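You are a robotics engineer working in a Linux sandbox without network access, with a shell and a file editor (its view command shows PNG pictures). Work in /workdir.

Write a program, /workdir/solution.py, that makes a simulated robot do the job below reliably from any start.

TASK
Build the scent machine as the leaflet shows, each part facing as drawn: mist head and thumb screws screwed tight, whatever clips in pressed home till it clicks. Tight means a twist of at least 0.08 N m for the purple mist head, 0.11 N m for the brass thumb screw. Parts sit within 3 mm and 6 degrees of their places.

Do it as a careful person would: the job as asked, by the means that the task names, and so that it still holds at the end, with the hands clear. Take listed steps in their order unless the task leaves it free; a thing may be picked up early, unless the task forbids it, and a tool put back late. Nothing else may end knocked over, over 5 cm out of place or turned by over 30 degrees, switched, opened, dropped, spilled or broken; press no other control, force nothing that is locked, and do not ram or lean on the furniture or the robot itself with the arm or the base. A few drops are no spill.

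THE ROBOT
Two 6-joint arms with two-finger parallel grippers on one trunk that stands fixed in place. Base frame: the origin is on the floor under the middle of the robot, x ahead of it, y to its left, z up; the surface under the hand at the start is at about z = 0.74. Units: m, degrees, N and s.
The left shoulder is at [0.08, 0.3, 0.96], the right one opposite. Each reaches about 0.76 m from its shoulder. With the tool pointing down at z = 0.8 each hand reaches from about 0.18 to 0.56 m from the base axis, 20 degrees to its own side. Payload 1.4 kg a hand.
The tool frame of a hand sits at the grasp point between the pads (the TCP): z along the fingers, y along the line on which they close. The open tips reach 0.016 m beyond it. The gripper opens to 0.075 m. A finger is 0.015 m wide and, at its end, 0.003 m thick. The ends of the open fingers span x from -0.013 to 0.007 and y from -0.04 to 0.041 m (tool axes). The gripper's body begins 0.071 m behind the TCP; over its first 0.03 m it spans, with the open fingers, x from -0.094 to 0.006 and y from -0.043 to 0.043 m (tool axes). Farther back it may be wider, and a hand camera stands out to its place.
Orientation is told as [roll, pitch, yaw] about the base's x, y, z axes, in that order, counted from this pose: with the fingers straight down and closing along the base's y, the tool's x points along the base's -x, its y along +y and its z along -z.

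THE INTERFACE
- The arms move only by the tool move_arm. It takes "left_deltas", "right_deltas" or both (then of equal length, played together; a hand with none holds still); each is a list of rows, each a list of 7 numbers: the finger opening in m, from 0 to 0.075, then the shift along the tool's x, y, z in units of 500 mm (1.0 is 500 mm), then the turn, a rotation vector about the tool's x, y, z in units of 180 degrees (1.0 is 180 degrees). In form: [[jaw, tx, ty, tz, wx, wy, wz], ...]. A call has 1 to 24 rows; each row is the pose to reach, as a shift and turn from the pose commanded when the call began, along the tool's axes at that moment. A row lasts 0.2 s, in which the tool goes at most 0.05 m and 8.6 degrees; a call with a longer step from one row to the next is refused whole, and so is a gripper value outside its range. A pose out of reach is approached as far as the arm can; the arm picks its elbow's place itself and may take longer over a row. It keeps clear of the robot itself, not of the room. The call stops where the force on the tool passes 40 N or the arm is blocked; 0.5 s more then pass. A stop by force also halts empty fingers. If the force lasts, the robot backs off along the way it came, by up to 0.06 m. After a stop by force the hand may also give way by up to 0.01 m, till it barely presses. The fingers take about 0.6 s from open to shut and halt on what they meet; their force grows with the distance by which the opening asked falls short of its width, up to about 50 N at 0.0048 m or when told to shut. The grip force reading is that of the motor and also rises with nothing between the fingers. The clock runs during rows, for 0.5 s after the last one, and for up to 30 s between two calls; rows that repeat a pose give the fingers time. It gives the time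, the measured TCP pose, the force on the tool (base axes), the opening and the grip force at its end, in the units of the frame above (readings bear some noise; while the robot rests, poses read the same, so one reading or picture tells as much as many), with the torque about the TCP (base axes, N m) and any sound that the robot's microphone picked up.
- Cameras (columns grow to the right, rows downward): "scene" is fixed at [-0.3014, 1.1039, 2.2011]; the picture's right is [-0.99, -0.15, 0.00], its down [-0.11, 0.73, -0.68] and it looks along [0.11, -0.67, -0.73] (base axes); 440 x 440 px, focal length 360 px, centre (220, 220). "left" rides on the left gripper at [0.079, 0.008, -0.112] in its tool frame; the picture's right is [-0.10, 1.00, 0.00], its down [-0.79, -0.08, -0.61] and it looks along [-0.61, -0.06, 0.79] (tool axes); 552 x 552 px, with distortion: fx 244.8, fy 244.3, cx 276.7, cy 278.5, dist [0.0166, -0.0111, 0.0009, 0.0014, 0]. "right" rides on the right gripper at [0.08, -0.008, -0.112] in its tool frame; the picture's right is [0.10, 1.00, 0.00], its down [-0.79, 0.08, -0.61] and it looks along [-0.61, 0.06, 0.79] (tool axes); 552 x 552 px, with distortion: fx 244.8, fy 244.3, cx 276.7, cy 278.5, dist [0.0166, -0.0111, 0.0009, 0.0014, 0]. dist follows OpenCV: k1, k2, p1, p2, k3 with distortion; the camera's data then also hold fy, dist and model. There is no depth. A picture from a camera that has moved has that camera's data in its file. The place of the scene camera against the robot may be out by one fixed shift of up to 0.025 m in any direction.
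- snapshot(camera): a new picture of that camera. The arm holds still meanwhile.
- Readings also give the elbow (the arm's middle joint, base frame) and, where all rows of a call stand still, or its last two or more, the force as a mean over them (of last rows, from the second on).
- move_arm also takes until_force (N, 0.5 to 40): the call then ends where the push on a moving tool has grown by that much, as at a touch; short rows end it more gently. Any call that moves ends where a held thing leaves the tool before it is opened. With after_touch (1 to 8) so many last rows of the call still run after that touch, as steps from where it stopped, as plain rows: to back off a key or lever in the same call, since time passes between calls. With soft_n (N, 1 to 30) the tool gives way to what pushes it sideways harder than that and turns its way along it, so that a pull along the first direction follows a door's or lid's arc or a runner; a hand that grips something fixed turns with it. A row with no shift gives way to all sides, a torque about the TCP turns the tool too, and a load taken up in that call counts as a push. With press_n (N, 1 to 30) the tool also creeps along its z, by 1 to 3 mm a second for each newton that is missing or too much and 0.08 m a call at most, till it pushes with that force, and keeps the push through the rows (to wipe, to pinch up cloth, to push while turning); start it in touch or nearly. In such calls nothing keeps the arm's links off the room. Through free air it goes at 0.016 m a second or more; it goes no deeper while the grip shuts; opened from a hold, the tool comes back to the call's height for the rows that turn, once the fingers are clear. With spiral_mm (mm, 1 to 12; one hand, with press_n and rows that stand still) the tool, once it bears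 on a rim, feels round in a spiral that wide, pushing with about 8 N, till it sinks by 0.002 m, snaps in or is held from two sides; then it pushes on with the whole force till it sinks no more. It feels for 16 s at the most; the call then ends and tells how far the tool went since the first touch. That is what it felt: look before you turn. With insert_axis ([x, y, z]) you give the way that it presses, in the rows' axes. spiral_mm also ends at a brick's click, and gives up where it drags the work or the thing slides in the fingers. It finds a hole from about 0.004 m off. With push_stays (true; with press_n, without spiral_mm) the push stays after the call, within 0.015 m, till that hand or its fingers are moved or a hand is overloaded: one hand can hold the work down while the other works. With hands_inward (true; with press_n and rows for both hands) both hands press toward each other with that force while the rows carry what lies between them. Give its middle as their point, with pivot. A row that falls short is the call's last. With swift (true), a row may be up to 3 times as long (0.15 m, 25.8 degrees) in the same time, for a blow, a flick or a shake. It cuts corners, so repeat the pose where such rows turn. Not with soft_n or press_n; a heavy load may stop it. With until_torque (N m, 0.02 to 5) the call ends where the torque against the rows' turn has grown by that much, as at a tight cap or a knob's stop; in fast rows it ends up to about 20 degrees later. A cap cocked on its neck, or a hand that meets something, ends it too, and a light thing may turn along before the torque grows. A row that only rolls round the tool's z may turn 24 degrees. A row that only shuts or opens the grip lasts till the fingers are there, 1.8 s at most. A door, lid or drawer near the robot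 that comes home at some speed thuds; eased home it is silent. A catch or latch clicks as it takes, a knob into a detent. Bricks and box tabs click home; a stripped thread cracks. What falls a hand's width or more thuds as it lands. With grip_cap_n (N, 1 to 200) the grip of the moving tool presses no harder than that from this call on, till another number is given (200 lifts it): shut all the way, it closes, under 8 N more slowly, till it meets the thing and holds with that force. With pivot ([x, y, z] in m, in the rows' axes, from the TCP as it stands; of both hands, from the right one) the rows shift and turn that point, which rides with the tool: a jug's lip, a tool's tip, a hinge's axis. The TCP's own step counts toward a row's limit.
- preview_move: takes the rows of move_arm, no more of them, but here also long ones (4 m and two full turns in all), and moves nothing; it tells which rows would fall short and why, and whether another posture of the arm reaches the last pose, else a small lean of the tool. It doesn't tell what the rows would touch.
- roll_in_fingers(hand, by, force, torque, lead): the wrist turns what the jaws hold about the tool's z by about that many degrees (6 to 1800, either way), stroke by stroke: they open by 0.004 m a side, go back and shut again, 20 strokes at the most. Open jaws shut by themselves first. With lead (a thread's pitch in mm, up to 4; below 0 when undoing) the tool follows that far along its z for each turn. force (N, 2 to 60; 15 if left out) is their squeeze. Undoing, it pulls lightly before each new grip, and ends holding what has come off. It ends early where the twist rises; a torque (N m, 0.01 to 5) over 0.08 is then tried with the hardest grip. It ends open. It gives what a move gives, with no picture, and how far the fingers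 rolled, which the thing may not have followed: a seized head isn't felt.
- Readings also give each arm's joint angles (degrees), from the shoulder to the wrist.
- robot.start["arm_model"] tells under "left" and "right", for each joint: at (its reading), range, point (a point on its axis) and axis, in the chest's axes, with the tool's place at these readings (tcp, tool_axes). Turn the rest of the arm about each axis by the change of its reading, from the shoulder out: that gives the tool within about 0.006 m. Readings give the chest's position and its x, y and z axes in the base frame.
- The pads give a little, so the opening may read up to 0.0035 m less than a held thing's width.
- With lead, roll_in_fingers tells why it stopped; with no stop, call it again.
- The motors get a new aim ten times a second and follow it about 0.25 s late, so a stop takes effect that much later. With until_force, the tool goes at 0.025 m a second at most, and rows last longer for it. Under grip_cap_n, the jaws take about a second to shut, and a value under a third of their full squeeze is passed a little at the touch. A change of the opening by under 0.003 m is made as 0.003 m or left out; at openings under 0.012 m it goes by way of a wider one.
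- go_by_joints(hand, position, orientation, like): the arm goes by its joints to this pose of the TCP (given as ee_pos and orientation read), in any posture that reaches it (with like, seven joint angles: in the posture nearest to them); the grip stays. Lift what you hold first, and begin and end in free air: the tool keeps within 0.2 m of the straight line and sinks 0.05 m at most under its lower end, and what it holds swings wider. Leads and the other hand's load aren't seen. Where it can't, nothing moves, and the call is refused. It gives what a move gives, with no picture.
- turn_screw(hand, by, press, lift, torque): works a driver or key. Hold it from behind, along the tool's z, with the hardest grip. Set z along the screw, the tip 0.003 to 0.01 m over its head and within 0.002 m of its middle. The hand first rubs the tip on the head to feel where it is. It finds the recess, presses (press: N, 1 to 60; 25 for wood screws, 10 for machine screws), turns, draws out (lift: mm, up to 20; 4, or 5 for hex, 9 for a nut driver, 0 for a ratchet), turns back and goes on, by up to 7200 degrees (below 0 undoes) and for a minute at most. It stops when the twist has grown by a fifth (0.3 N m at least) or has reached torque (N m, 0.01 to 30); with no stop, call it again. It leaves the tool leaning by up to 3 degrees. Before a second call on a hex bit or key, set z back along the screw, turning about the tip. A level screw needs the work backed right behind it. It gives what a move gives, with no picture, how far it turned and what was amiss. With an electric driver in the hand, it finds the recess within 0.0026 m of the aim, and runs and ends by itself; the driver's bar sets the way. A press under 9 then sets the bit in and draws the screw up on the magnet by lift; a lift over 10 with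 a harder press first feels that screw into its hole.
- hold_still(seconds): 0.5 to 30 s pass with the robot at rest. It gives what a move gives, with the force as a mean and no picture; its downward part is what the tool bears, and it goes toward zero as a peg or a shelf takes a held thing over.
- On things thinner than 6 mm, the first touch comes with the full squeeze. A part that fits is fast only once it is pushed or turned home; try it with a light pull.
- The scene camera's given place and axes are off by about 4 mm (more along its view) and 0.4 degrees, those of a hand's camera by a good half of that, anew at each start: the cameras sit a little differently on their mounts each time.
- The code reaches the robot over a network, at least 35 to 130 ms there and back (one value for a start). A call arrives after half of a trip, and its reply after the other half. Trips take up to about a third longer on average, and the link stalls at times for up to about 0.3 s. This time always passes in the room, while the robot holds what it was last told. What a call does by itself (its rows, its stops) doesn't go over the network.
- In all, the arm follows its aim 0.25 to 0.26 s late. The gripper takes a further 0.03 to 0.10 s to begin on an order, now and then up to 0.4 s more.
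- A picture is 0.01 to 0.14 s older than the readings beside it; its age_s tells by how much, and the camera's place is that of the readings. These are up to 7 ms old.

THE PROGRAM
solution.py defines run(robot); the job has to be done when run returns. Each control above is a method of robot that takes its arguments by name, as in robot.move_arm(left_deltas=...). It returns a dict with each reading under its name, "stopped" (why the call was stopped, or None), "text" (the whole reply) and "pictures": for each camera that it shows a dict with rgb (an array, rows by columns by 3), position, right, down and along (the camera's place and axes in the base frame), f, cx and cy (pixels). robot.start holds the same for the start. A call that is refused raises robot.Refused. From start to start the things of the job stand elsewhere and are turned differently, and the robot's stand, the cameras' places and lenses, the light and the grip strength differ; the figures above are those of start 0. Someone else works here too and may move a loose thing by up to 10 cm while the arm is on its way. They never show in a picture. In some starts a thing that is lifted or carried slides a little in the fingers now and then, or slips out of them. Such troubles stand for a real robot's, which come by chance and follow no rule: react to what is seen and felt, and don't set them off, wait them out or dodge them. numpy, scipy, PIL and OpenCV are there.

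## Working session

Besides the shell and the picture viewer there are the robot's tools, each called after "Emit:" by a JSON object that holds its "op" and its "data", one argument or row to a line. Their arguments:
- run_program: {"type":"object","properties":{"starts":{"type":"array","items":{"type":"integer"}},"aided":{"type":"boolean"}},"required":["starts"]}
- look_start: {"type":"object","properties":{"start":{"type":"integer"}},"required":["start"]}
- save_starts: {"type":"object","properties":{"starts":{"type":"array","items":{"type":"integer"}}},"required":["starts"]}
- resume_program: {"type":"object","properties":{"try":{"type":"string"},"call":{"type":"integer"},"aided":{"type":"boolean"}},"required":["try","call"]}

Start 0 reads:
clock: 0.0
left_ee_pos: [0.3067, 0.2997, 0.9859]
left_orientation: [0.4, -0.1, -0.5]
left_force: [-0.6, 0.8, 0.8]
left_torque: [0.0, 0.01, -0.02]
left_gripper_width: 0.0751
left_grip_force: 0.1
left_joint angles: [0.4, 3.9, 0.0, 99.2, 76.8, 90.4, -0.1]
left_elbow: [0.0981, 0.3002, 1.2231]
right_ee_pos: [0.2956, -0.3107, 0.9857]
right_orientation: [0.4, 0.0, 0.3]
right_force: [0.7, 0.1, -0.7]
right_torque: [0.03, 0.0, 0.04]
right_gripper_width: 0.0751
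right_grip_force: 0.1
right_joint angles: [-2.4, 1.7, 0.0, 101.6, 76.7, 89.6, -2.8]
right_elbow: [0.088, -0.301, 1.2242]
chest position: [0.0001, 0.0, 0.9601]
chest axes: [[1.0, -0.0004, 0.0], [0.0004, 1.0, 0.0], [0.0, 0.0, 1.0]]
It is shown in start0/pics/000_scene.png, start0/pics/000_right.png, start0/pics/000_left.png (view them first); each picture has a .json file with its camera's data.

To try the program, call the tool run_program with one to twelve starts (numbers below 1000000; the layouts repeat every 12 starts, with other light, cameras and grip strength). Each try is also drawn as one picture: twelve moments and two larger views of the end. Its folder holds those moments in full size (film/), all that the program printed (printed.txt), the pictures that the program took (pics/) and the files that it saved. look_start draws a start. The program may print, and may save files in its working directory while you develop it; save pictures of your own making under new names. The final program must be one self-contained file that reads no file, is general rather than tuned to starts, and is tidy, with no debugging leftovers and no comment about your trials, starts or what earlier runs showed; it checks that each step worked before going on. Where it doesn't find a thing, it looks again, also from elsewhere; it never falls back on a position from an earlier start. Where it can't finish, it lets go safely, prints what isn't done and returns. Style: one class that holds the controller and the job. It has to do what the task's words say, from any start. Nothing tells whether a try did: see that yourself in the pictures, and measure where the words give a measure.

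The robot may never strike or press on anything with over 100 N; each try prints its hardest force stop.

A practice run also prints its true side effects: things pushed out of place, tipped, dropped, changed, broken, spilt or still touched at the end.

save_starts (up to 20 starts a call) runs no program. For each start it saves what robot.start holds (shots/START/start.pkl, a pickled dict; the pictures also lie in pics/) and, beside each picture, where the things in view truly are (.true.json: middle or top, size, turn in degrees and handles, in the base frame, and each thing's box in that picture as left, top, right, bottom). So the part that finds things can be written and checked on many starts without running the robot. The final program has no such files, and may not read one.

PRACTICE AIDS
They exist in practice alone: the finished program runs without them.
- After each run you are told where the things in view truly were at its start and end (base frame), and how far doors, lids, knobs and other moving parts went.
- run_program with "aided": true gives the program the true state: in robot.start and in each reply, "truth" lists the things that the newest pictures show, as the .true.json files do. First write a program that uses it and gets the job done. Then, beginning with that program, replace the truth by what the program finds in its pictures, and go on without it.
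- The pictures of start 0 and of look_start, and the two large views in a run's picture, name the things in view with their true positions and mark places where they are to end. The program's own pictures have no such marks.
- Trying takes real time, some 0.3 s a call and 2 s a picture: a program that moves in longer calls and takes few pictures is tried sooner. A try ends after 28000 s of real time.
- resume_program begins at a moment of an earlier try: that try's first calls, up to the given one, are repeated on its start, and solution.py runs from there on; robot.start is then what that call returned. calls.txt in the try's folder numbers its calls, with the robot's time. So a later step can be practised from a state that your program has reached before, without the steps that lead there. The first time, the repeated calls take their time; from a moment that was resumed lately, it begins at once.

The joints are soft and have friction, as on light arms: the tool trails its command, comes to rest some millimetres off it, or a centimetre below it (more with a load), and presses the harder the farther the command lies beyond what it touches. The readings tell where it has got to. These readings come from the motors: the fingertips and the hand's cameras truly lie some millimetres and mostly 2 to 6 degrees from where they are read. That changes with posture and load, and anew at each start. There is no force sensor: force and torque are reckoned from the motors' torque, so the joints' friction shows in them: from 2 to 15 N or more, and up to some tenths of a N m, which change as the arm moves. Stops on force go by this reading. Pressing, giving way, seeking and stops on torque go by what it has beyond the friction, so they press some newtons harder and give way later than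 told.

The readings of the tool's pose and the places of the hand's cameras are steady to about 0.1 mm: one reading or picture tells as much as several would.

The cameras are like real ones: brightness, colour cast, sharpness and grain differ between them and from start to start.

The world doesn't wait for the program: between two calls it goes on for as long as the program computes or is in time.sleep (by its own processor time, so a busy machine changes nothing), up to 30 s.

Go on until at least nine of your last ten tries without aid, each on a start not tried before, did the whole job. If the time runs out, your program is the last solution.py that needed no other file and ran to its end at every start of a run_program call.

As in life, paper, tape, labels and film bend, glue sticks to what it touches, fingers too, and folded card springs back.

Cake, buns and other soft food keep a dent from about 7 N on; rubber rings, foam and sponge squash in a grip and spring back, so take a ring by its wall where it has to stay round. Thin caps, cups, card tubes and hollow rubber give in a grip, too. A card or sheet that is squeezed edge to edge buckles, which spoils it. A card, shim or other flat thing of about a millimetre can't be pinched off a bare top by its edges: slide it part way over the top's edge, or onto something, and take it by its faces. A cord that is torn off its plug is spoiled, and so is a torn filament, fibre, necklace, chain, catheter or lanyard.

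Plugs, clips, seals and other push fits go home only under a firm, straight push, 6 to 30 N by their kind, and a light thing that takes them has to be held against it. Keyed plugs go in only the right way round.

```bash
cd /workdir; ls -laR . | head -50; nproc; free -g; python3 -c "import cv2, scipy, numpy; print(cv2.__version__, scipy.__version__, numpy.__version__)"; for f in start0/pics/*.json; do echo $f; cat $f; echo; done
```

```text
.:
total 16
drwxr-xr-x  4 agent agent 4096 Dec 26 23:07 .
drwxr-xr-x 22 root  root  4096 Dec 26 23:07 ..
drwxr-xr-x  2 agent agent 4096 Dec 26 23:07 pics
drwxr-xr-x  3 agent agent 4096 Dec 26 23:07 start0

./pics:
total 8
drwxr-xr-x 2 agent agent 4096 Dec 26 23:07 .
drwxr-xr-x 4 agent agent 4096 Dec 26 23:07 ..

./start0:
total 12
drwxr-xr-x 3 agent agent 4096 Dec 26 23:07 .
drwxr-xr-x 4 agent agent 4096 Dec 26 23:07 ..
drwxr-xr-x 2 agent agent 4096 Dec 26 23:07 pics

./start0/pics:
total 1220
drwxr-xr-x 2 agent agent   4096 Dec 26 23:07 .
drwxr-xr-x 3 agent agent   4096 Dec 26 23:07 ..
-rw-r--r-- 1 agent agent    273 Jan  1  1970 000_left.json
-rw-r--r-- 1 agent agent 472667 Jan  1  1970 000_left.png
-rw-r--r-- 1 agent agent    274 Jan  1  1970 000_right.json
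-rw-r--r-- 1 agent agent 431525 Jan  1  1970 000_right.png
-rw-r--r-- 1 agent agent    199 Jan  1  1970 000_scene.json
-rw-r--r-- 1 agent agent 316971 Jan  1  1970 000_scene.png
2
               total        used        free      shared  buff/cache   available
Mem:               3           0           3           0           0           3
Swap:              0           0           0
4.12.0 1.16.1 2.3.5
start0/pics/000_left.json
{"position": [0.2279, 0.3068, 1.098], "right": [0.1061, 0.9943, 0.0082], "down": [0.7851, -0.0888, 0.613], "along": [0.6102, -0.0586, -0.79], "f": 244.8, "cx": 276.7, "cy": 278.5, "fy": 244.3, "dist": [0.0166, -0.0111, 0.0009, 0.0014, 0], "model": "radial", "age_s": 0.022}
start0/pics/000_right.json
{"position": [0.2156, -0.3198, 1.0967], "right": [-0.1039, 0.9945, 0.0074], "down": [0.7863, 0.0775, 0.613], "along": [0.6091, 0.0695, -0.79], "f": 244.8, "cx": 276.7, "cy": 278.5, "fy": 244.3, "dist": [0.0166, -0.0111, 0.0009, 0.0014, 0], "model": "radial", "age_s": 0.029}
start0/pics/000_scene.json
{"position": [-0.3014, 1.1039, 2.2011], "right": [-0.9879, -0.155, 0.0], "down": [-0.1138, 0.7252, -0.6791], "along": [0.1053, -0.6708, -0.7341], "f": 360.1, "cx": 220.0, "cy": 220.0, "age_s": 0.041}
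```

View /workdir/start0/pics/000_scene.png

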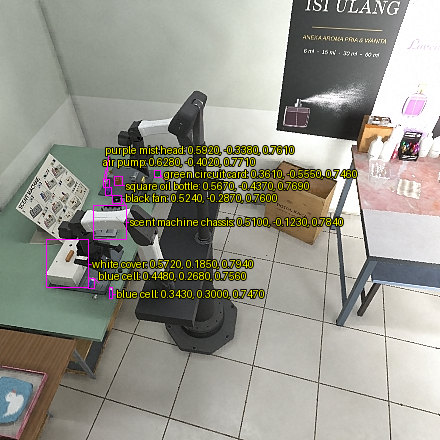

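View /workdir/start0/pics/000_right.png

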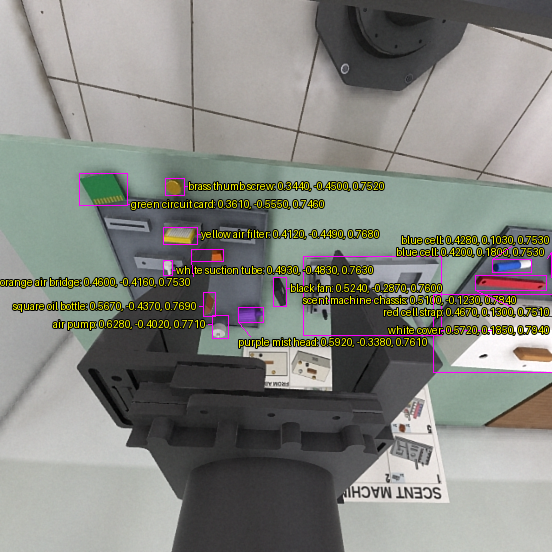

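View /workdir/start0/pics/000_left.png

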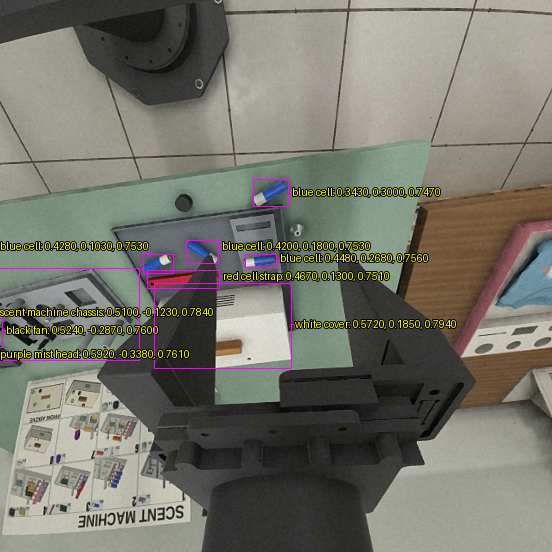

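Emit:
{"op": "save_starts", "data": {
  "starts": [0,1,2,3,4,5,6,7,8,9,10,11]
}}

```text
shots/0: start.pkl, pics/000_scene.true.json, pics/000_right.true.json, pics/000_left.true.json
shots/1: start.pkl, pics/000_scene.true.json, pics/000_right.true.json, pics/000_left.true.json
shots/2: start.pkl, pics/000_scene.true.json, pics/000_right.true.json, pics/000_left.true.json
shots/3: start.pkl, pics/000_scene.true.json, pics/000_right.true.json, pics/000_left.true.json
shots/4: start.pkl, pics/000_scene.true.json, pics/000_right.true.json, pics/000_left.true.json
shots/5: start.pkl, pics/000_scene.true.json, pics/000_right.true.json, pics/000_left.true.json
shots/6: start.pkl, pics/000_scene.true.json, pics/000_right.true.json, pics/000_left.true.json
shots/7: start.pkl, pics/000_scene.true.json, pics/000_right.true.json, pics/000_left.true.json
shots/8: start.pkl, pics/000_scene.true.json, pics/000_right.true.json, pics/000_left.true.json
shots/9: start.pkl, pics/000_scene.true.json, pics/000_right.true.json, pics/000_left.true.json
shots/10: start.pkl, pics/000_scene.true.json, pics/000_right.true.json, pics/000_left.true.json
shots/11: start.pkl, pics/000_scene.true.json, pics/000_right.true.json, pics/000_left.true.json
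```

```bash
cd /workdir; ls -R shots | head -30; cat shots/0/pics/*.true.json
```

```text
shots:
0
1
10
11
2
3
4
5
6
7
8
9

shots/0:
pics
start.pkl

shots/0/pics:
000_left.json
000_left.png
000_left.true.json
000_right.json
000_right.png
000_right.true.json
000_scene.json
000_scene.png
000_scene.true.json

shots/1:
{"time_s": 0.0, "things": [{"name": "scent machine chassis", "centre": [0.51, -0.123, 0.784], "size": [0.23, 0.135, 0.089], "yaw": 97.0, "tilt": 0, "foot_top_z": [0.74, 0.829], "box": [-18, 268, 139, 360]}, {"name": "black fan", "centre": [0.524, -0.287, 0.76], "size": [0.04, 0.012, 0.04], "yaw": 25.0, "tilt": 0, "foot_top_z": [0.74, 0.78], "box": [-18, 318, 2, 347]}, {"name": "yellow air filter", "centre": [0.412, -0.449, 0.768], "size": [0.04, 0.008, 0.04], "yaw": -90.0, "tilt": 0, "foot_top_z": [0.748, 0.788]}, {"name": "air pump", "centre": [0.628, -0.402, 0.771], "size": [0.027, 0.027, 0.05], "yaw": -40.0, "tilt": 0, "foot_top_z": [0.746, 0.796]}, {"name": "square oil bottle", "centre": [0.567, -0.437, 0.769], "size": [0.036, 0.036, 0.046], "yaw": 28.0, "tilt": 0, "foot_top_z": [0.746, 0.792]}, {"name": "white suction tube", "centre": [0.493, -0.483, 0.763], "size": [0.014, 0.014, 0.047], "yaw": -118.0, "tilt": 75, "foot_top_z": [0.748, 0.778]}, {"name": "white cover", "centre": [0.572, 0.185, 0.794], "size": [0.224, 0.129, 0.097], "yaw": -90.0, "tilt": 0, "foot_top_z": [0.746, 0.843], "box": [154, 283, 291, 368]}, {"name": "blue cell", "centre": [0.343, 0.3, 0.747], "size": [0.05, 0.014, 0.015], "yaw": -69.0, "tilt": 99, "foot_top_z": [0.739, 0.755], "box": [253, 179, 288, 206]}, {"name": "blue cell", "centre": [0.42, 0.18, 0.753], "size": [0.05, 0.014, 0.015], "yaw": 40.0, "tilt": 9, "foot_top_z": [0.745, 0.761], "box": [186, 240, 218, 263]}, {"name":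 "blue cell", "centre": [0.448, 0.268, 0.756], "size": [0.05, 0.014, 0.015], "yaw": -90.0, "tilt": 0, "foot_top_z": [0.749, 0.763], "box": [245, 254, 276, 267]}, {"name": "blue cell", "centre": [0.428, 0.103, 0.753], "size": [0.05, 0.014, 0.015], "yaw": 107.0, "tilt": 153, "foot_top_z": [0.743, 0.763], "box": [143, 254, 173, 273]}, {"name": "red cell strap", "centre": [0.467, 0.13, 0.751], "size": [0.016, 0.12, 0.01], "yaw": 0.0, "tilt": 0, "foot_top_z": [0.746, 0.756], "box": [147, 270, 219, 288]}, {"name": "green circuit card", "centre": [0.361, -0.555, 0.746], "size": [0.05, 0.011, 0.038], "yaw": -77.0, "tilt": 95, "foot_top_z": [0.739, 0.754]}, {"name": "orange air bridge", "centre": [0.46, -0.416, 0.753], "size": [0.05, 0.014, 0.014], "yaw": 100.0, "tilt": 0, "foot_top_z": [0.746, 0.76]}, {"name": "purple mist head", "centre": [0.592, -0.338, 0.761], "size": [0.03, 0.03, 0.048], "yaw": -168.0, "tilt": 90, "foot_top_z": [0.742, 0.781], "box": [-18, 348, -1, 366]}, {"name": "brass thumb screw", "centre": [0.344, -0.45, 0.752], "size": [0.02, 0.02, 0.024], "yaw": 67.0, "tilt": 0, "foot_top_z": [0.74, 0.764]}]}{"time_s": 0.0, "things": [{"name": "scent machine chassis", "centre": [0.51, -0.123, 0.784], "size": [0.23, 0.135, 0.089], "yaw": 97.0, "tilt": 0, "foot_top_z": [0.74, 0.829], "box": [303, 256, 441, 335]}, {"name": "black fan", "centre": [0.524, -0.287, 0.76], "size": [0.04, 0.012, 0.04], "yaw": 25.0, "tilt": 0, "foot_top_z": [0.74, 0.78], "box": [273, 277, 286, 306]}, {"name": "yellow air filter", "centre": [0.412, -0.449, 0.768], "size": [0.04, 0.008, 0.04], "yaw": -90.0, "tilt": 0, "foot_top_z": [0.748, 0.788], "box": [163, 227, 197, 244]}, {"name": "air pump", "centre": [0.628, -0.402, 0.771], "size": [0.027, 0.027, 0.05], "yaw": -40.0, "tilt": 0, "foot_top_z":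 [0.746, 0.796], "box": [212, 315, 228, 338]}, {"name": "square oil bottle", "centre": [0.567, -0.437, 0.769], "size": [0.036, 0.036, 0.046], "yaw": 28.0, "tilt": 0, "foot_top_z": [0.746, 0.792], "box": [203, 292, 215, 316]}, {"name": "white suction tube", "centre": [0.493, -0.483, 0.763], "size": [0.014, 0.014, 0.047], "yaw": -118.0, "tilt": 75, "foot_top_z": [0.748, 0.778], "box": [163, 260, 172, 275]}, {"name": "white cover", "centre": [0.572, 0.185, 0.794], "size": [0.224, 0.129, 0.097], "yaw": -90.0, "tilt": 0, "foot_top_z": [0.746, 0.843], "box": [433, 294, 575, 372]}, {"name": "blue cell", "centre": [0.343, 0.3, 0.747], "size": [0.05, 0.014, 0.015], "yaw": -69.0, "tilt": 99, "foot_top_z": [0.739, 0.755]}, {"name": "blue cell", "centre": [0.42, 0.18, 0.753], "size": [0.05, 0.014, 0.015], "yaw": 40.0, "tilt": 9, "foot_top_z": [0.745, 0.761], "box": [551, 252, 565, 277]}, {"name": "blue cell", "centre": [0.448, 0.268, 0.756], "size": [0.05, 0.014, 0.015], "yaw": -90.0, "tilt": 0, "foot_top_z": [0.749, 0.763]}, {"name": "blue cell", "centre": [0.428, 0.103, 0.753], "size": [0.05, 0.014, 0.015], "yaw": 107.0, "tilt": 153, "foot_top_z": [0.743, 0.763], "box": [492, 259, 531, 272]}, {"name": "red cell strap", "centre": [0.467, 0.13, 0.751], "size": [0.016, 0.12, 0.01], "yaw": 0.0, "tilt": 0, "foot_top_z": [0.746, 0.756], "box": [475, 275, 546, 290]}, {"name": "green circuit card", "centre": [0.361, -0.555, 0.746], "size": [0.05, 0.011, 0.038], "yaw": -77.0, "tilt": 95, "foot_top_z": [0.739, 0.754], "box": [79, 173, 127, 205]}, {"name": "orange air bridge", "centre": [0.46, -0.416, 0.753], "size": [0.05, 0.014, 0.014], "yaw": 100.0, "tilt": 0, "foot_top_z": [0.746, 0.76], "box": [191, 249, 223, 261]}, {"name": "purple mist head", "centre": [0.592, -0.338, 0.761], "size":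 [0.03, 0.03, 0.048], "yaw": -168.0, "tilt": 90, "foot_top_z": [0.742, 0.781], "box": [238, 307, 263, 322]}, {"name": "brass thumb screw", "centre": [0.344, -0.45, 0.752], "size": [0.02, 0.02, 0.024], "yaw": 67.0, "tilt": 0, "foot_top_z": [0.74, 0.764], "box": [165, 178, 184, 195]}]}{"time_s": 0.0, "things": [{"name": "scent machine chassis", "centre": [0.51, -0.123, 0.784], "size": [0.23, 0.135, 0.089], "yaw": 97.0, "tilt": 0, "foot_top_z": [0.74, 0.829], "box": [93, 205, 126, 239]}, {"name": "black fan", "centre": [0.524, -0.287, 0.76], "size": [0.04, 0.012, 0.04], "yaw": 25.0, "tilt": 0, "foot_top_z": [0.74, 0.78], "box": [112, 195, 121, 203]}, {"name": "yellow air filter", "centre": [0.412, -0.449, 0.768], "size": [0.04, 0.008, 0.04], "yaw": -90.0, "tilt": 0, "foot_top_z": [0.748, 0.788]}, {"name": "air pump", "centre": [0.628, -0.402, 0.771], "size": [0.027, 0.027, 0.05], "yaw": -40.0, "tilt": 0, "foot_top_z": [0.746, 0.796], "box": [103, 179, 109, 187]}, {"name": "square oil bottle", "centre": [0.567, -0.437, 0.769], "size": [0.036, 0.036, 0.046], "yaw": 28.0, "tilt": 0, "foot_top_z": [0.746, 0.792], "box": [114, 176, 122, 185]}, {"name": "white suction tube", "centre": [0.493, -0.483, 0.763], "size": [0.014, 0.014, 0.047], "yaw": -118.0, "tilt": 75, "foot_top_z": [0.748, 0.778]}, {"name": "white cover", "centre": [0.572, 0.185, 0.794], "size": [0.224, 0.129, 0.097], "yaw": -90.0, "tilt": 0, "foot_top_z": [0.746, 0.843], "box": [46, 239, 88, 287]}, {"name": "blue cell", "centre": [0.343, 0.3, 0.747], "size": [0.05, 0.014, 0.015], "yaw": -69.0, "tilt": 99, "foot_top_z": [0.739, 0.755], "box": [109, 287, 112, 298]}, {"name": "blue cell", "centre": [0.42, 0.18, 0.753], "size": [0.05, 0.014, 0.015], "yaw": 40.0, "tilt": 9, "foot_top_z": [0.745, 0.761]}, {"name": "blue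 cell", "centre": [0.448, 0.268, 0.756], "size": [0.05, 0.014, 0.015], "yaw": -90.0, "tilt": 0, "foot_top_z": [0.749, 0.763], "box": [88, 278, 94, 288]}, {"name": "blue cell", "centre": [0.428, 0.103, 0.753], "size": [0.05, 0.014, 0.015], "yaw": 107.0, "tilt": 153, "foot_top_z": [0.743, 0.763]}, {"name": "red cell strap", "centre": [0.467, 0.13, 0.751], "size": [0.016, 0.12, 0.01], "yaw": 0.0, "tilt": 0, "foot_top_z": [0.746, 0.756]}, {"name": "green circuit card", "centre": [0.361, -0.555, 0.746], "size": [0.05, 0.011, 0.038], "yaw": -77.0, "tilt": 95, "foot_top_z": [0.739, 0.754], "box": [154, 170, 160, 177]}, {"name": "orange air bridge", "centre": [0.46, -0.416, 0.753], "size": [0.05, 0.014, 0.014], "yaw": 100.0, "tilt": 0, "foot_top_z": [0.746, 0.76]}, {"name": "purple mist head", "centre": [0.592, -0.338, 0.761], "size": [0.03, 0.03, 0.048], "yaw": -168.0, "tilt": 90, "foot_top_z": [0.742, 0.781], "box": [105, 187, 111, 195]}, {"name": "brass thumb screw", "centre": [0.344, -0.45, 0.752], "size": [0.02, 0.02, 0.024], "yaw": 67.0, "tilt": 0, "foot_top_z": [0.74, 0.764]}]}
```

```bash
cd /workdir; cat > show_truth.py <<'EOF'
import json,sys,pickle
for s in sys.argv[1:]:
    print('--- start',s)
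    seen={}
    for c in ['left','right','scene']:
        d=json.load(open(f'shots/{s}/pics/000_{c}.true.json'))
        for t in d['things']:
            seen[(t['name'],tuple(t['centre']))]=t
    for k,t in sorted(seen.items()):
        print('%-24s'%t['name'],t['centre'],t['size'],t['yaw'],t['tilt'],t['foot_top_z'],{k:v for k,v in t.items() if k not in('name','centre','size','yaw','tilt','foot_top_z','box')})
EOF
python3 show_truth.py 0 1 2 3 4 5 6 7 8 9 10 11
python3 -c "
import pickle
d=pickle.load(open('shots/0/start.pkl','rb'))
for k,v in d.items():
    if k!='pictures': print(k,':',v)
print(d['pictures']['left'].keys())
"
```

```text
--- start 0
air pump                 [0.628, -0.402, 0.771] [0.027, 0.027, 0.05] -40.0 0 [0.746, 0.796] {}
black fan                [0.524, -0.287, 0.76] [0.04, 0.012, 0.04] 25.0 0 [0.74, 0.78] {}
blue cell                [0.343, 0.3, 0.747] [0.05, 0.014, 0.015] -69.0 99 [0.739, 0.755] {}
blue cell                [0.42, 0.18, 0.753] [0.05, 0.014, 0.015] 40.0 9 [0.745, 0.761] {}
blue cell                [0.428, 0.103, 0.753] [0.05, 0.014, 0.015] 107.0 153 [0.743, 0.763] {}
blue cell                [0.448, 0.268, 0.756] [0.05, 0.014, 0.015] -90.0 0 [0.749, 0.763] {}
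brass thumb screw        [0.344, -0.45, 0.752] [0.02, 0.02, 0.024] 67.0 0 [0.74, 0.764] {}
green circuit card       [0.361, -0.555, 0.746] [0.05, 0.011, 0.038] -77.0 95 [0.739, 0.754] {}
orange air bridge        [0.46, -0.416, 0.753] [0.05, 0.014, 0.014] 100.0 0 [0.746, 0.76] {}
purple mist head         [0.592, -0.338, 0.761] [0.03, 0.03, 0.048] -168.0 90 [0.742, 0.781] {}
red cell strap           [0.467, 0.13, 0.751] [0.016, 0.12, 0.01] 0.0 0 [0.746, 0.756] {}
scent machine chassis    [0.51, -0.123, 0.784] [0.23, 0.135, 0.089] 97.0 0 [0.74, 0.829] {}
square oil bottle        [0.567, -0.437, 0.769] [0.036, 0.036, 0.046] 28.0 0 [0.746, 0.792] {}
white cover              [0.572, 0.185, 0.794] [0.224, 0.129, 0.097] -90.0 0 [0.746, 0.843] {}
white suction tube       [0.493, -0.483, 0.763] [0.014, 0.014, 0.047] -118.0 75 [0.748, 0.778] {}
yellow air filter        [0.412, -0.449, 0.768] [0.04, 0.008, 0.04] -90.0 0 [0.748, 0.788] {}
--- start 1
air pump                 [0.395, -0.315, 0.765] [0.027, 0.027, 0.05] 93.0 0 [0.74, 0.79] {}
black fan                [0.544, -0.309, 0.766] [0.04, 0.012, 0.04] -104.0 0 [0.746, 0.786] {}
blue cell                [0.384, 0.195, 0.747] [0.05, 0.014, 0.015] 25.0 27 [0.737, 0.757] {}
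blue cell                [0.404, 0.299, 0.755] [0.05, 0.014, 0.015] 14.0 107 [0.738, 0.771] {}
blue cell                [0.46, 0.052, 0.747] [0.05, 0.014, 0.015] 35.0 72 [0.738, 0.756] {}
blue cell                [0.499, 0.335, 0.758] [0.05, 0.014, 0.015] -4.0 9 [0.75, 0.766] {}
brass thumb screw        [0.423, -0.495, 0.758] [0.02, 0.02, 0.024] 59.0 0 [0.746, 0.77] {}
brass thumb screw        [0.666, -0.446, 0.758] [0.02, 0.02, 0.024] -125.0 0 [0.746, 0.77] {}
orange air bridge        [0.494, -0.279, 0.753] [0.05, 0.014, 0.014] 55.0 0 [0.746, 0.76] {}
purple mist head         [0.605, -0.406, 0.761] [0.03, 0.03, 0.048] -170.0 90 [0.742, 0.78] {}
red cell strap           [0.517, 0.18, 0.751] [0.016, 0.12, 0.01] 0.0 0 [0.746, 0.756] {}
scent machine chassis    [0.575, -0.077, 0.784] [0.23, 0.135, 0.089] 43.0 0 [0.74, 0.829] {}
square oil bottle        [0.48, -0.448, 0.769] [0.036, 0.036, 0.046] 180.0 0 [0.746, 0.792] {}
white cover              [0.622, 0.235, 0.794] [0.224, 0.129, 0.097] -90.0 0 [0.746, 0.843] {}
white suction tube       [0.67, -0.288, 0.769] [0.014, 0.014, 0.047] -111.0 0 [0.746, 0.793] {}
yellow air filter        [0.453, -0.375, 0.768] [0.04, 0.008, 0.04] -90.0 0 [0.748, 0.788] {}
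--- start 2
air pump                 [0.5, -0.233, 0.771] [0.027, 0.027, 0.05] 98.0 0 [0.746, 0.796] {}
black fan                [0.573, -0.178, 0.766] [0.04, 0.012, 0.04] -137.0 0 [0.746, 0.786] {}
blue cell                [0.434, 0.435, 0.758] [0.05, 0.014, 0.015] 67.0 9 [0.75, 0.766] {}
blue cell                [0.449, 0.295, 0.753] [0.05, 0.014, 0.015] 59.0 128 [0.743, 0.763] {}
blue cell                [0.522, 0.483, 0.747] [0.05, 0.014, 0.015] 9.0 9 [0.739, 0.755] {}
blue cell                [0.612, 0.492, 0.747] [0.05, 0.014, 0.015] -5.0 153 [0.737, 0.757] {}
brass thumb screw        [0.396, -0.312, 0.752] [0.02, 0.02, 0.024] 52.0 0 [0.74, 0.764] {}
green circuit card       [0.41, -0.137, 0.747] [0.05, 0.011, 0.038] -69.0 90 [0.74, 0.754] {}
orange air bridge        [0.512, -0.121, 0.747] [0.05, 0.014, 0.014] 3.0 90 [0.74, 0.754] {}
purple mist head         [0.711, -0.27, 0.755] [0.03, 0.03, 0.048] -100.0 90 [0.74, 0.77] {}
red cell strap           [0.517, 0.28, 0.751] [0.016, 0.12, 0.01] 0.0 0 [0.746, 0.756] {}
scent machine chassis    [0.586, 0.016, 0.784] [0.23, 0.135, 0.089] -174.0 0 [0.74, 0.829] {}
square oil bottle        [0.573, -0.339, 0.769] [0.036, 0.036, 0.046] -124.0 0 [0.746, 0.792] {}
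white cover              [0.622, 0.335, 0.794] [0.224, 0.129, 0.097] -90.0 0 [0.746, 0.843] {}
white suction tube       [0.62, -0.176, 0.751] [0.014, 0.014, 0.047] -6.0 84 [0.739, 0.763] {}
yellow air filter        [0.453, -0.275, 0.768] [0.04, 0.008, 0.04] -90.0 0 [0.748, 0.788] {}
--- start 3
air pump                 [0.661, -0.455, 0.765] [0.027, 0.027, 0.05] 24.0 0 [0.74, 0.79] {}
black fan                [0.662, -0.35, 0.746] [0.04, 0.012, 0.04] -56.0 90 [0.74, 0.752] {}
blue cell                [0.381, 0.219, 0.756] [0.05, 0.014, 0.015] 96.0 12 [0.745, 0.768] {}
blue cell                [0.398, 0.351, 0.747] [0.05, 0.014, 0.015] 167.0 171 [0.739, 0.755] {}
blue cell                [0.447, 0.219, 0.753] [0.05, 0.014, 0.015] 13.0 9 [0.745, 0.761] {}
blue cell                [0.478, 0.268, 0.756] [0.05, 0.014, 0.015] -90.0 0 [0.749, 0.763] {}
brass thumb screw        [0.368, -0.355, 0.758] [0.02, 0.02, 0.024] -166.0 0 [0.746, 0.77] {}
green circuit card       [0.496, -0.32, 0.75] [0.05, 0.011, 0.038] 71.0 90 [0.738, 0.761] {}
orange air bridge        [0.578, -0.502, 0.753] [0.05, 0.014, 0.014] 88.0 0 [0.746, 0.76] {}
purple mist head         [0.517, -0.433, 0.761] [0.03, 0.03, 0.048] -5.0 90 [0.745, 0.777] {}
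red cell strap           [0.467, 0.13, 0.751] [0.016, 0.12, 0.01] 0.0 0 [0.746, 0.756] {}
scent machine chassis    [0.537, -0.105, 0.784] [0.23, 0.135, 0.089] 160.0 0 [0.74, 0.829] {}
square oil bottle        [0.562, -0.358, 0.769] [0.036, 0.036, 0.046] 97.0 0 [0.746, 0.792] {}
white cover              [0.572, 0.185, 0.794] [0.224, 0.129, 0.097] -90.0 0 [0.746, 0.843] {}
white suction tube       [0.378, -0.536, 0.769] [0.014, 0.014, 0.047] 54.0 0 [0.746, 0.793] {}
yellow air filter        [0.396, -0.413, 0.768] [0.04, 0.008, 0.04] -89.0 0 [0.748, 0.788] {}
--- start 4
air pump                 [0.712, -0.359, 0.765] [0.027, 0.027, 0.05] -33.0 0 [0.74, 0.79] {}
black fan                [0.434, -0.394, 0.763] [0.04, 0.012, 0.04] 92.0 47 [0.745, 0.781] {}
blue cell                [0.377, 0.193, 0.747] [0.05, 0.014, 0.015] 116.0 99 [0.739, 0.755] {}
blue cell                [0.4, 0.166, 0.754] [0.05, 0.014, 0.015] -161.0 74 [0.738, 0.77] {}
blue cell                [0.483, 0.367, 0.758] [0.05, 0.014, 0.015] 60.0 8 [0.748, 0.767] {}
blue cell                [0.569, 0.388, 0.747] [0.05, 0.014, 0.015] -13.0 81 [0.739, 0.755] {}
brass thumb screw        [0.575, -0.481, 0.758] [0.02, 0.02, 0.024] -87.0 0 [0.746, 0.77] {}
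green circuit card       [0.571, -0.237, 0.746] [0.05, 0.011, 0.038] 169.0 98 [0.737, 0.755] {}
orange air bridge        [0.705, -0.229, 0.747] [0.05, 0.014, 0.014] -178.0 0 [0.74, 0.754] {}
purple mist head         [0.496, -0.34, 0.761] [0.03, 0.03, 0.048] 14.0 90 [0.741, 0.782] {}
red cell strap           [0.517, 0.187, 0.751] [0.016, 0.12, 0.01] -2.0 0 [0.746, 0.756] {}
scent machine chassis    [0.559, -0.075, 0.784] [0.23, 0.135, 0.089] -162.0 0 [0.74, 0.829] {}
square oil bottle        [0.551, -0.335, 0.769] [0.036, 0.036, 0.046] 39.0 0 [0.746, 0.792] {}
white cover              [0.623, 0.238, 0.794] [0.224, 0.129, 0.097] -92.0 0 [0.746, 0.843] {}
white suction tube       [0.408, -0.515, 0.763] [0.014, 0.014, 0.047] -135.0 0 [0.74, 0.787] {}
yellow air filter        [0.455, -0.375, 0.768] [0.04, 0.008, 0.04] -90.0 10 [0.748, 0.789] {}
--- start 5
air pump                 [0.712, -0.397, 0.765] [0.027, 0.027, 0.05] -30.0 0 [0.74, 0.79] {}
black fan                [0.563, -0.44, 0.766] [0.04, 0.012, 0.04] -47.0 0 [0.746, 0.786] {}
blue cell                [0.393, 0.175, 0.752] [0.05, 0.014, 0.015] -153.0 27 [0.737, 0.767] {}
blue cell                [0.4, 0.329, 0.747] [0.05, 0.014, 0.015] 175.0 9 [0.739, 0.755] {}
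blue cell                [0.46, 0.046, 0.754] [0.05, 0.014, 0.015] -84.0 26 [0.738, 0.771] {}
blue cell                [0.519, 0.247, 0.758] [0.05, 0.014, 0.015] 119.0 9 [0.75, 0.766] {}
brass thumb screw        [0.624, -0.474, 0.758] [0.02, 0.02, 0.024] -48.0 0 [0.746, 0.77] {}
green circuit card       [0.524, -0.383, 0.75] [0.05, 0.011, 0.038] 167.0 90 [0.738, 0.761] {}
orange air bridge        [0.55, -0.343, 0.753] [0.05, 0.014, 0.014] -5.0 0 [0.746, 0.76] {}
purple mist head         [0.41, -0.239, 0.755] [0.03, 0.03, 0.048] 88.0 90 [0.736, 0.774] {}
red cell strap           [0.517, 0.13, 0.751] [0.016, 0.12, 0.01] 0.0 0 [0.746, 0.756] {}
scent machine chassis    [0.604, -0.113, 0.784] [0.23, 0.135, 0.089] -119.0 0 [0.74, 0.829] {}
square oil bottle        [0.556, -0.516, 0.769] [0.036, 0.036, 0.046] -12.0 0 [0.746, 0.792] {}
white cover              [0.622, 0.185, 0.794] [0.224, 0.129, 0.097] -90.0 0 [0.746, 0.843] {}
white suction tube       [0.604, -0.409, 0.769] [0.014, 0.014, 0.047] -67.0 0 [0.746, 0.793] {}
yellow air filter        [0.44, -0.427, 0.768] [0.04, 0.008, 0.04] -90.0 0 [0.748, 0.788] {}
--- start 6
air pump                 [0.593, -0.132, 0.771] [0.027, 0.027, 0.05] 96.0 0 [0.746, 0.796] {}
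black fan                [0.413, -0.368, 0.76] [0.04, 0.012, 0.04] 175.0 0 [0.74, 0.78] {}
blue cell                [0.386, 0.533, 0.747] [0.05, 0.014, 0.015] 24.0 126 [0.737, 0.757] {}
blue cell                [0.395, 0.401, 0.747] [0.05, 0.014, 0.015] 104.0 9 [0.739, 0.755] {}
blue cell                [0.465, 0.413, 0.753] [0.05, 0.014, 0.015] 43.0 7 [0.745, 0.761] {}
blue cell                [0.467, 0.302, 0.753] [0.05, 0.014, 0.015] 89.0 9 [0.745, 0.761] {}
brass thumb screw        [0.696, -0.083, 0.752] [0.02, 0.02, 0.024] 30.0 0 [0.74, 0.764] {}
green circuit card       [0.392, -0.082, 0.744] [0.05, 0.011, 0.038] -141.0 90 [0.732, 0.755] {}
orange air bridge        [0.65, -0.261, 0.753] [0.05, 0.014, 0.014] 173.0 0 [0.746, 0.76] {}
purple mist head         [0.514, -0.179, 0.761] [0.03, 0.03, 0.048] -34.0 90 [0.746, 0.776] {}
red cell strap           [0.488, 0.236, 0.745] [0.016, 0.12, 0.01] 88.0 0 [0.74, 0.75] {}
scent machine chassis    [0.52, 0.075, 0.784] [0.23, 0.135, 0.089] 175.0 0 [0.74, 0.829] {}
square oil bottle        [0.637, -0.323, 0.769] [0.036, 0.036, 0.046] -56.0 0 [0.746, 0.792] {}
white cover              [0.622, 0.385, 0.794] [0.224, 0.129, 0.097] -90.0 0 [0.746, 0.843] {}
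white suction tube       [0.562, -0.183, 0.769] [0.014, 0.014, 0.047] 133.0 0 [0.746, 0.793] {}
yellow air filter        [0.453, -0.225, 0.768] [0.04, 0.008, 0.04] -90.0 0 [0.748, 0.788] {}
--- start 7
air pump                 [0.692, -0.396, 0.771] [0.027, 0.027, 0.05] -61.0 0 [0.746, 0.796] {}
black fan                [0.612, -0.446, 0.766] [0.04, 0.012, 0.04] -31.0 0 [0.746, 0.786] {}
blue cell                [0.438, 0.316, 0.755] [0.05, 0.014, 0.015] 161.0 5 [0.746, 0.765] {}
blue cell                [0.448, 0.121, 0.747] [0.05, 0.014, 0.015] 0.0 153 [0.737, 0.757] {}
blue cell                [0.47, 0.402, 0.758] [0.05, 0.014, 0.015] 136.0 7 [0.749, 0.767] {}
blue cell                [0.528, 0.368, 0.756] [0.05, 0.014, 0.015] -90.0 0 [0.749, 0.763] {}
brass thumb screw        [0.403, -0.322, 0.752] [0.02, 0.02, 0.024] -86.0 0 [0.74, 0.764] {}
brass thumb screw        [0.704, -0.175, 0.752] [0.02, 0.02, 0.024] 98.0 0 [0.74, 0.764] {}
green circuit card       [0.534, -0.181, 0.744] [0.05, 0.011, 0.038] 4.0 90 [0.732, 0.755] {}
orange air bridge        [0.557, -0.287, 0.753] [0.05, 0.014, 0.014] 35.0 0 [0.746, 0.76] {}
purple mist head         [0.605, -0.348, 0.761] [0.03, 0.03, 0.048] 152.0 90 [0.746, 0.776] {}
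red cell strap           [0.517, 0.23, 0.751] [0.016, 0.12, 0.01] 0.0 0 [0.746, 0.756] {}
scent machine chassis    [0.536, -0.005, 0.784] [0.23, 0.135, 0.089] -30.0 0 [0.74, 0.829] {}
square oil bottle        [0.622, -0.238, 0.769] [0.036, 0.036, 0.046] -156.0 0 [0.746, 0.792] {}
white cover              [0.622, 0.285, 0.794] [0.224, 0.129, 0.097] -90.0 0 [0.746, 0.843] {}
white suction tube       [0.404, -0.195, 0.763] [0.014, 0.014, 0.047] -110.0 0 [0.74, 0.787] {}
--- start 8
air pump                 [0.53, -0.134, 0.765] [0.027, 0.027, 0.05] -171.0 0 [0.74, 0.79] {}
black fan                [0.401, -0.284, 0.76] [0.04, 0.012, 0.04] 106.0 0 [0.74, 0.78] {}
blue cell                [0.386, 0.295, 0.747] [0.05, 0.014, 0.015] 133.0 171 [0.739, 0.755] {}
blue cell                [0.393, 0.465, 0.747] [0.05, 0.014, 0.015] -81.0 99 [0.739, 0.755] {}
blue cell                [0.467, 0.429, 0.756] [0.05, 0.014, 0.015] -89.0 0 [0.749, 0.763] {}
blue cell                [0.546, 0.496, 0.747] [0.05, 0.014, 0.015] 0.0 126 [0.737, 0.757] {}
green circuit card       [0.448, -0.121, 0.744] [0.05, 0.011, 0.038] -113.0 90 [0.732, 0.755] {}
orange air bridge        [0.617, -0.184, 0.753] [0.05, 0.014, 0.014] -9.0 0 [0.746, 0.76] {}
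purple mist head         [0.686, -0.133, 0.755] [0.03, 0.03, 0.048] -12.0 90 [0.74, 0.77] {}
red cell strap           [0.518, 0.292, 0.751] [0.016, 0.12, 0.01] 1.0 0 [0.746, 0.756] {}
scent machine chassis    [0.506, 0.051, 0.784] [0.23, 0.135, 0.089] -93.0 0 [0.74, 0.829] {}
silver nozzle            [0.477, 0.377, 0.755] [0.022, 0.022, 0.019] -105.0 0 [0.746, 0.765] {}
square oil bottle        [0.61, -0.298, 0.769] [0.036, 0.036, 0.046] 176.0 0 [0.746, 0.792] {}
white cover              [0.622, 0.349, 0.794] [0.224, 0.129, 0.097] -89.0 0 [0.746, 0.843] {}
white suction tube       [0.464, -0.255, 0.769] [0.014, 0.014, 0.047] 48.0 0 [0.746, 0.793] {}
yellow air filter        [0.471, -0.297, 0.768] [0.04, 0.008, 0.04] -90.0 0 [0.748, 0.788] {}
--- start 9
air pump                 [0.709, -0.322, 0.765] [0.027, 0.027, 0.05] -132.0 0 [0.74, 0.79] {}
black fan                [0.639, -0.338, 0.766] [0.04, 0.012, 0.04] -105.0 0 [0.746, 0.786] {}
blue cell                [0.396, 0.297, 0.753] [0.05, 0.014, 0.015] -176.0 16 [0.739, 0.767] {}
blue cell                [0.456, 0.251, 0.753] [0.05, 0.014, 0.015] -18.0 9 [0.745, 0.761] {}
blue cell                [0.471, 0.349, 0.758] [0.05, 0.014, 0.015] -90.0 9 [0.75, 0.766] {}
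blue cell                [0.489, 0.074, 0.747] [0.05, 0.014, 0.015] -179.0 117 [0.737, 0.757] {}
brass thumb screw        [0.398, -0.253, 0.752] [0.02, 0.02, 0.024] 115.0 0 [0.74, 0.764] {}
green circuit card       [0.703, -0.407, 0.746] [0.05, 0.011, 0.038] 90.0 97 [0.739, 0.754] {}
orange air bridge        [0.578, -0.381, 0.753] [0.05, 0.014, 0.014] -35.0 0 [0.746, 0.76] {}
purple mist head         [0.61, -0.466, 0.761] [0.03, 0.03, 0.048] -133.0 90 [0.742, 0.78] {}
red cell strap           [0.519, 0.199, 0.751] [0.016, 0.12, 0.01] 166.0 0 [0.746, 0.756] {}
scent machine chassis    [0.532, -0.069, 0.784] [0.23, 0.135, 0.089] 109.0 0 [0.74, 0.829] {}
square oil bottle        [0.499, -0.34, 0.769] [0.036, 0.036, 0.046] -159.0 0 [0.746, 0.792] {}
white cover              [0.622, 0.235, 0.794] [0.224, 0.129, 0.097] -90.0 0 [0.746, 0.843] {}
white suction tube       [0.501, -0.288, 0.769] [0.014, 0.014, 0.047] -125.0 0 [0.746, 0.793] {}
yellow air filter        [0.453, -0.375, 0.768] [0.04, 0.008, 0.04] -90.0 0 [0.748, 0.788] {}
--- start 10
air pump                 [0.443, -0.374, 0.771] [0.027, 0.027, 0.05] 125.0 0 [0.746, 0.796] {}
black fan                [0.451, -0.322, 0.766] [0.04, 0.012, 0.04] 74.0 0 [0.746, 0.786] {}
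blue cell                [0.343, 0.294, 0.752] [0.05, 0.014, 0.015] 147.0 12 [0.74, 0.765] {}
blue cell                [0.422, 0.252, 0.753] [0.05, 0.014, 0.015] -147.0 9 [0.745, 0.761] {}
blue cell                [0.43, 0.378, 0.747] [0.05, 0.014, 0.015] 1.0 9 [0.739, 0.755] {}
blue cell                [0.478, 0.318, 0.756] [0.05, 0.014, 0.015] -90.0 0 [0.749, 0.763] {}
brass thumb screw        [0.356, -0.496, 0.752] [0.02, 0.02, 0.024] 110.0 0 [0.74, 0.764] {}
brass thumb screw        [0.624, -0.339, 0.758] [0.02, 0.02, 0.024] 33.0 0 [0.746, 0.77] {}
green circuit card       [0.345, -0.269, 0.745] [0.05, 0.011, 0.038] 75.0 71 [0.732, 0.759] {}
orange air bridge        [0.56, -0.433, 0.753] [0.05, 0.014, 0.014] 177.0 0 [0.746, 0.76] {}
purple mist head         [0.625, -0.475, 0.761] [0.03, 0.03, 0.048] 51.0 90 [0.742, 0.779] {}
red cell strap           [0.467, 0.18, 0.751] [0.016, 0.12, 0.01] 0.0 0 [0.746, 0.756] {}
scent machine chassis    [0.566, -0.055, 0.784] [0.23, 0.135, 0.089] -6.0 0 [0.74, 0.829] {}
square oil bottle        [0.538, -0.33, 0.769] [0.036, 0.036, 0.046] -90.0 0 [0.746, 0.792] {}
white cover              [0.572, 0.235, 0.794] [0.224, 0.129, 0.097] -90.0 0 [0.746, 0.843] {}
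white suction tube       [0.649, -0.228, 0.763] [0.014, 0.014, 0.047] 72.0 0 [0.74, 0.787] {}
--- start 11
air pump                 [0.597, -0.138, 0.771] [0.027, 0.027, 0.05] -80.0 0 [0.746, 0.796] {}
black fan                [0.572, -0.387, 0.746] [0.04, 0.012, 0.04] 6.0 90 [0.74, 0.752] {}
blue cell                [0.419, 0.553, 0.747] [0.05, 0.014, 0.015] -140.0 81 [0.739, 0.755] {}
blue cell                [0.452, 0.288, 0.753] [0.05, 0.014, 0.015] -99.0 72 [0.744, 0.762] {}
blue cell                [0.521, 0.528, 0.747] [0.05, 0.014, 0.015] 10.0 9 [0.739, 0.755] {}
blue cell                [0.565, 0.235, 0.747] [0.05, 0.014, 0.015] 177.0 9 [0.739, 0.755] {}
brass thumb screw        [0.462, -0.371, 0.752] [0.02, 0.02, 0.024] 155.0 0 [0.74, 0.764] {}
green circuit card       [0.551, -0.119, 0.75] [0.05, 0.011, 0.038] -41.0 90 [0.738, 0.761] {}
orange air bridge        [0.509, -0.166, 0.753] [0.05, 0.014, 0.014] -104.0 0 [0.746, 0.76] {}
purple mist head         [0.479, -0.303, 0.761] [0.03, 0.03, 0.048] 25.0 90 [0.746, 0.776] {}
red cell strap           [0.517, 0.33, 0.751] [0.016, 0.12, 0.01] 0.0 0 [0.746, 0.756] {}
scent machine chassis    [0.587, 0.073, 0.784] [0.23, 0.135, 0.089] -116.0 0 [0.74, 0.829] {}
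square oil bottle        [0.657, -0.304, 0.769] [0.036, 0.036, 0.046] 72.0 0 [0.746, 0.792] {}
white cover              [0.622, 0.385, 0.794] [0.224, 0.129, 0.097] -90.0 0 [0.746, 0.843] {}
white suction tube       [0.415, -0.221, 0.773] [0.014, 0.014, 0.047] 169.0 0 [0.75, 0.797] {}
yellow air filter        [0.453, -0.225, 0.768] [0.04, 0.008, 0.04] -90.0 0 [0.748, 0.788] {}
stopped : None
text : clock: 0.0
left_ee_pos: [0.3067, 0.2997, 0.9859]
left_orientation: [0.4, -0.1, -0.5]
left_force: [-0.6, 0.8, 0.8]
left_torque: [0.0, 0.01, -0.02]
left_gripper_width: 0.0751
left_grip_force: 0.1
left_joint angles: [0.4, 3.9, 0.0, 99.2, 76.8, 90.4, -0.1]
left_elbow: [0.0981, 0.3002, 1.2231]
right_ee_pos: [0.2956, -0.3107, 0.9857]
right_orientation: [0.4, 0.0, 0.3]
right_force: [0.7, 0.1, -0.7]
right_torque: [0.03, 0.0, 0.04]
right_gripper_width: 0.0751
right_grip_force: 0.1
right_joint angles: [-2.4, 1.7, 0.0, 101.6, 76.7, 89.6, -2.8]
right_elbow: [0.088, -0.301, 1.2242]
chest position: [0.0001, 0.0, 0.9601]
chest axes: [[1.0, -0.0004, 0.0], [0.0004, 1.0, 0.0], [0.0, 0.0, 1.0]]
clock : 0.0
left_ee_pos : [0.3067, 0.2997, 0.9859]
left_orientation : [0.4, -0.1, -0.5]
left_force : [-0.6, 0.8, 0.8]
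left_torque : [0.0, 0.01, -0.02]
left_gripper_width : 0.0751
left_grip_force : 0.1
left_joint angles : [0.4, 3.9, 0.0, 99.2, 76.8, 90.4, -0.1]
left_elbow : [0.0981, 0.3002, 1.2231]
right_ee_pos : [0.2956, -0.3107, 0.9857]
right_orientation : [0.4, 0.0, 0.3]
right_force : [0.7, 0.1, -0.7]
right_torque : [0.03, 0.0, 0.04]
right_gripper_width : 0.0751
right_grip_force : 0.1
right_joint angles : [-2.4, 1.7, 0.0, 101.6, 76.7, 89.6, -2.8]
right_elbow : [0.088, -0.301, 1.2242]
chest position : [0.0001, 0.0, 0.9601]
chest axes : [[1.0, -0.0004, 0.0], [0.0004, 1.0, 0.0], [0.0, 0.0, 1.0]]
arm_model : {'left': {'at': [0.38, 3.92, 0.0, 99.2, 76.78, 90.45, -0.12], 'range': [[-148.0, 173.0], [-88.0, 118.0], [0.0, 0.0], [2.0, 175.0], [-88.0, 88.0], [2.0, 178.0], [-118.0, 118.0]], 'point': [[0.06, 0.3, -0.0409], [0.08, 0.2998, 0.0], [0.08, 0.2998, 0.0], [0.098, 0.2997, 0.2634], [0.3502, 0.298, 0.2662], [0.3899, 0.2978, 0.1923], [0.3504, 0.2983, 0.1569]], 'axis': [[0.0, 0.0, -1.0], [0.0067, 1.0, 0.0], [0.0, 0.0, 0.0], [0.0067, 1.0, 0.0], [0.0067, 1.0, 0.0], [1.0, -0.0067, 0.0017], [-0.0018, -0.0078, 1.0]], 'slides': [False, False, False, False, False, False, False], 'tcp': [0.3067, 0.2997, 0.0258], 'tool_axes': [[-1.0, 0.0087, -0.0017], [0.0087, 0.9999, 0.0078], [0.0018, 0.0078, -1.0]]}, 'right': {'at': [-2.39, 1.68, 0.0, 101.59, 76.74, 89.58, -2.76], 'range': [[-148.0, 173.0], [-88.0, 118.0], [0.0, 0.0], [2.0, 175.0], [-88.0, 88.0], [2.0, 178.0], [-118.0, 118.0]], 'point': [[0.06, -0.3, -0.0409], [0.08, -0.3008, 0.0], [0.08, -0.3008, 0.0], [0.0877, -0.3011, 0.2639], [0.3397, -0.3117, 0.266], [0.3792, -0.3133, 0.192], [0.3397, -0.3114, 0.1567]], 'axis': [[0.0, 0.0, 1.0], [0.0418, 0.9991, 0.0], [0.0, 0.0, 0.0], [0.0418, 0.9991, 0.0], [0.0418, 0.9991, 0.0], [-0.9991, 0.0418, 0.0002], [0.0001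, 0.0074, -1.0]], 'slides': [False, False, False, False, False, False, False], 'tcp': [0.2957, -0.3107, 0.0257], 'tool_axes': [[-1.0, -0.0063, -0.0001], [-0.0063, 1.0, 0.0074], [0.0001, 0.0074, -1.0]]}}
dict_keys(['position', 'right', 'down', 'along', 'f', 'cx', 'cy', 'fy', 'dist', 'model', 'age_s', 'rgb'])
```

Emit:
{"op": "look_start", "data": {
  "start": 1
}}

```text
clock: 0.0
left_ee_pos: [0.3105, 0.3658, 0.9834]
left_orientation: [0.4, 0.3, 0.1]
left_force: [-1.0, -0.6, 0.7]
left_torque: [-0.06, 0.02, -0.01]
left_gripper_width: 0.075
left_grip_force: 0.0
left_joint angles: [-12.4, 6.6, 0.0, 96.9, 76.7, 90.5, -12.3]
left_elbow: [0.109, 0.3111, 1.2221]
right_ee_pos: [0.2957, -0.3657, 0.986]
right_orientation: [0.3, -0.3, 0.4]
right_force: [0.0, 1.1, 0.0]
right_torque: [-0.02, 0.04, -0.02]
right_gripper_width: 0.075
right_grip_force: 0.0
right_joint angles: [-13.3, 3.1, 0.0, 100.0, 76.7, 89.7, -13.7]
right_elbow: [0.093, -0.3079, 1.2241]
chest position: [0.0, 0.0001, 0.9599]
chest axes: [[1.0, -0.0004, 0.0], [0.0004, 1.0, 0.0], [0.0, 0.0, 1.0]]
pictures: runs/002_start1/pics/000_scene.png, runs/002_start1/pics/000_right.png, runs/002_start1/pics/000_left.png
```

View /workdir/runs/002_start1/pics/000_scene.png

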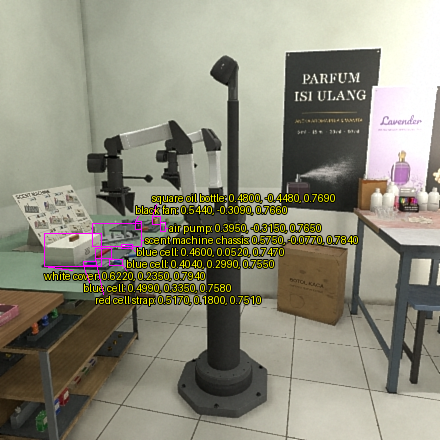

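```bash
cd /workdir; cat > mont.py <<'EOF'
import cv2,sys,numpy as np
def mont(files,out,cols=2,scale=1.0,crop=None,rot=False):
    ims=[]
    for f in files:
        im=cv2.imread(f)
        if crop: im=im[crop[1]:crop[3],crop[0]:crop[2]]
        if rot: im=cv2.rotate(im,cv2.ROTATE_180)
        ims.append(cv2.resize(im,None,fx=scale,fy=scale,interpolation=cv2.INTER_CUBIC))
    h=max(i.shape[0] for i in ims);w=max(i.shape[1] for i in ims)
    rows=(len(ims)+cols-1)//cols
    M=np.zeros((rows*h,cols*w,3),np.uint8)
    for k,i in enumerate(ims):
        M[k//cols*h:k//cols*h+i.shape[0],k%cols*w:k%cols*w+i.shape[1]]=i
    cv2.imwrite(out,M)
EOF
python3 -c "
from mont import *
mont([f'shots/{s}/pics/000_scene.png' for s in range(12)],'pics/m.png',4,1.0)
mont([f'shots/{s}/pics/000_{c}.png' for s in (0,) for c in ('left','right')],'pics/m2.png',2,1.6,rot=True)
"
```

```text
(no output)
```

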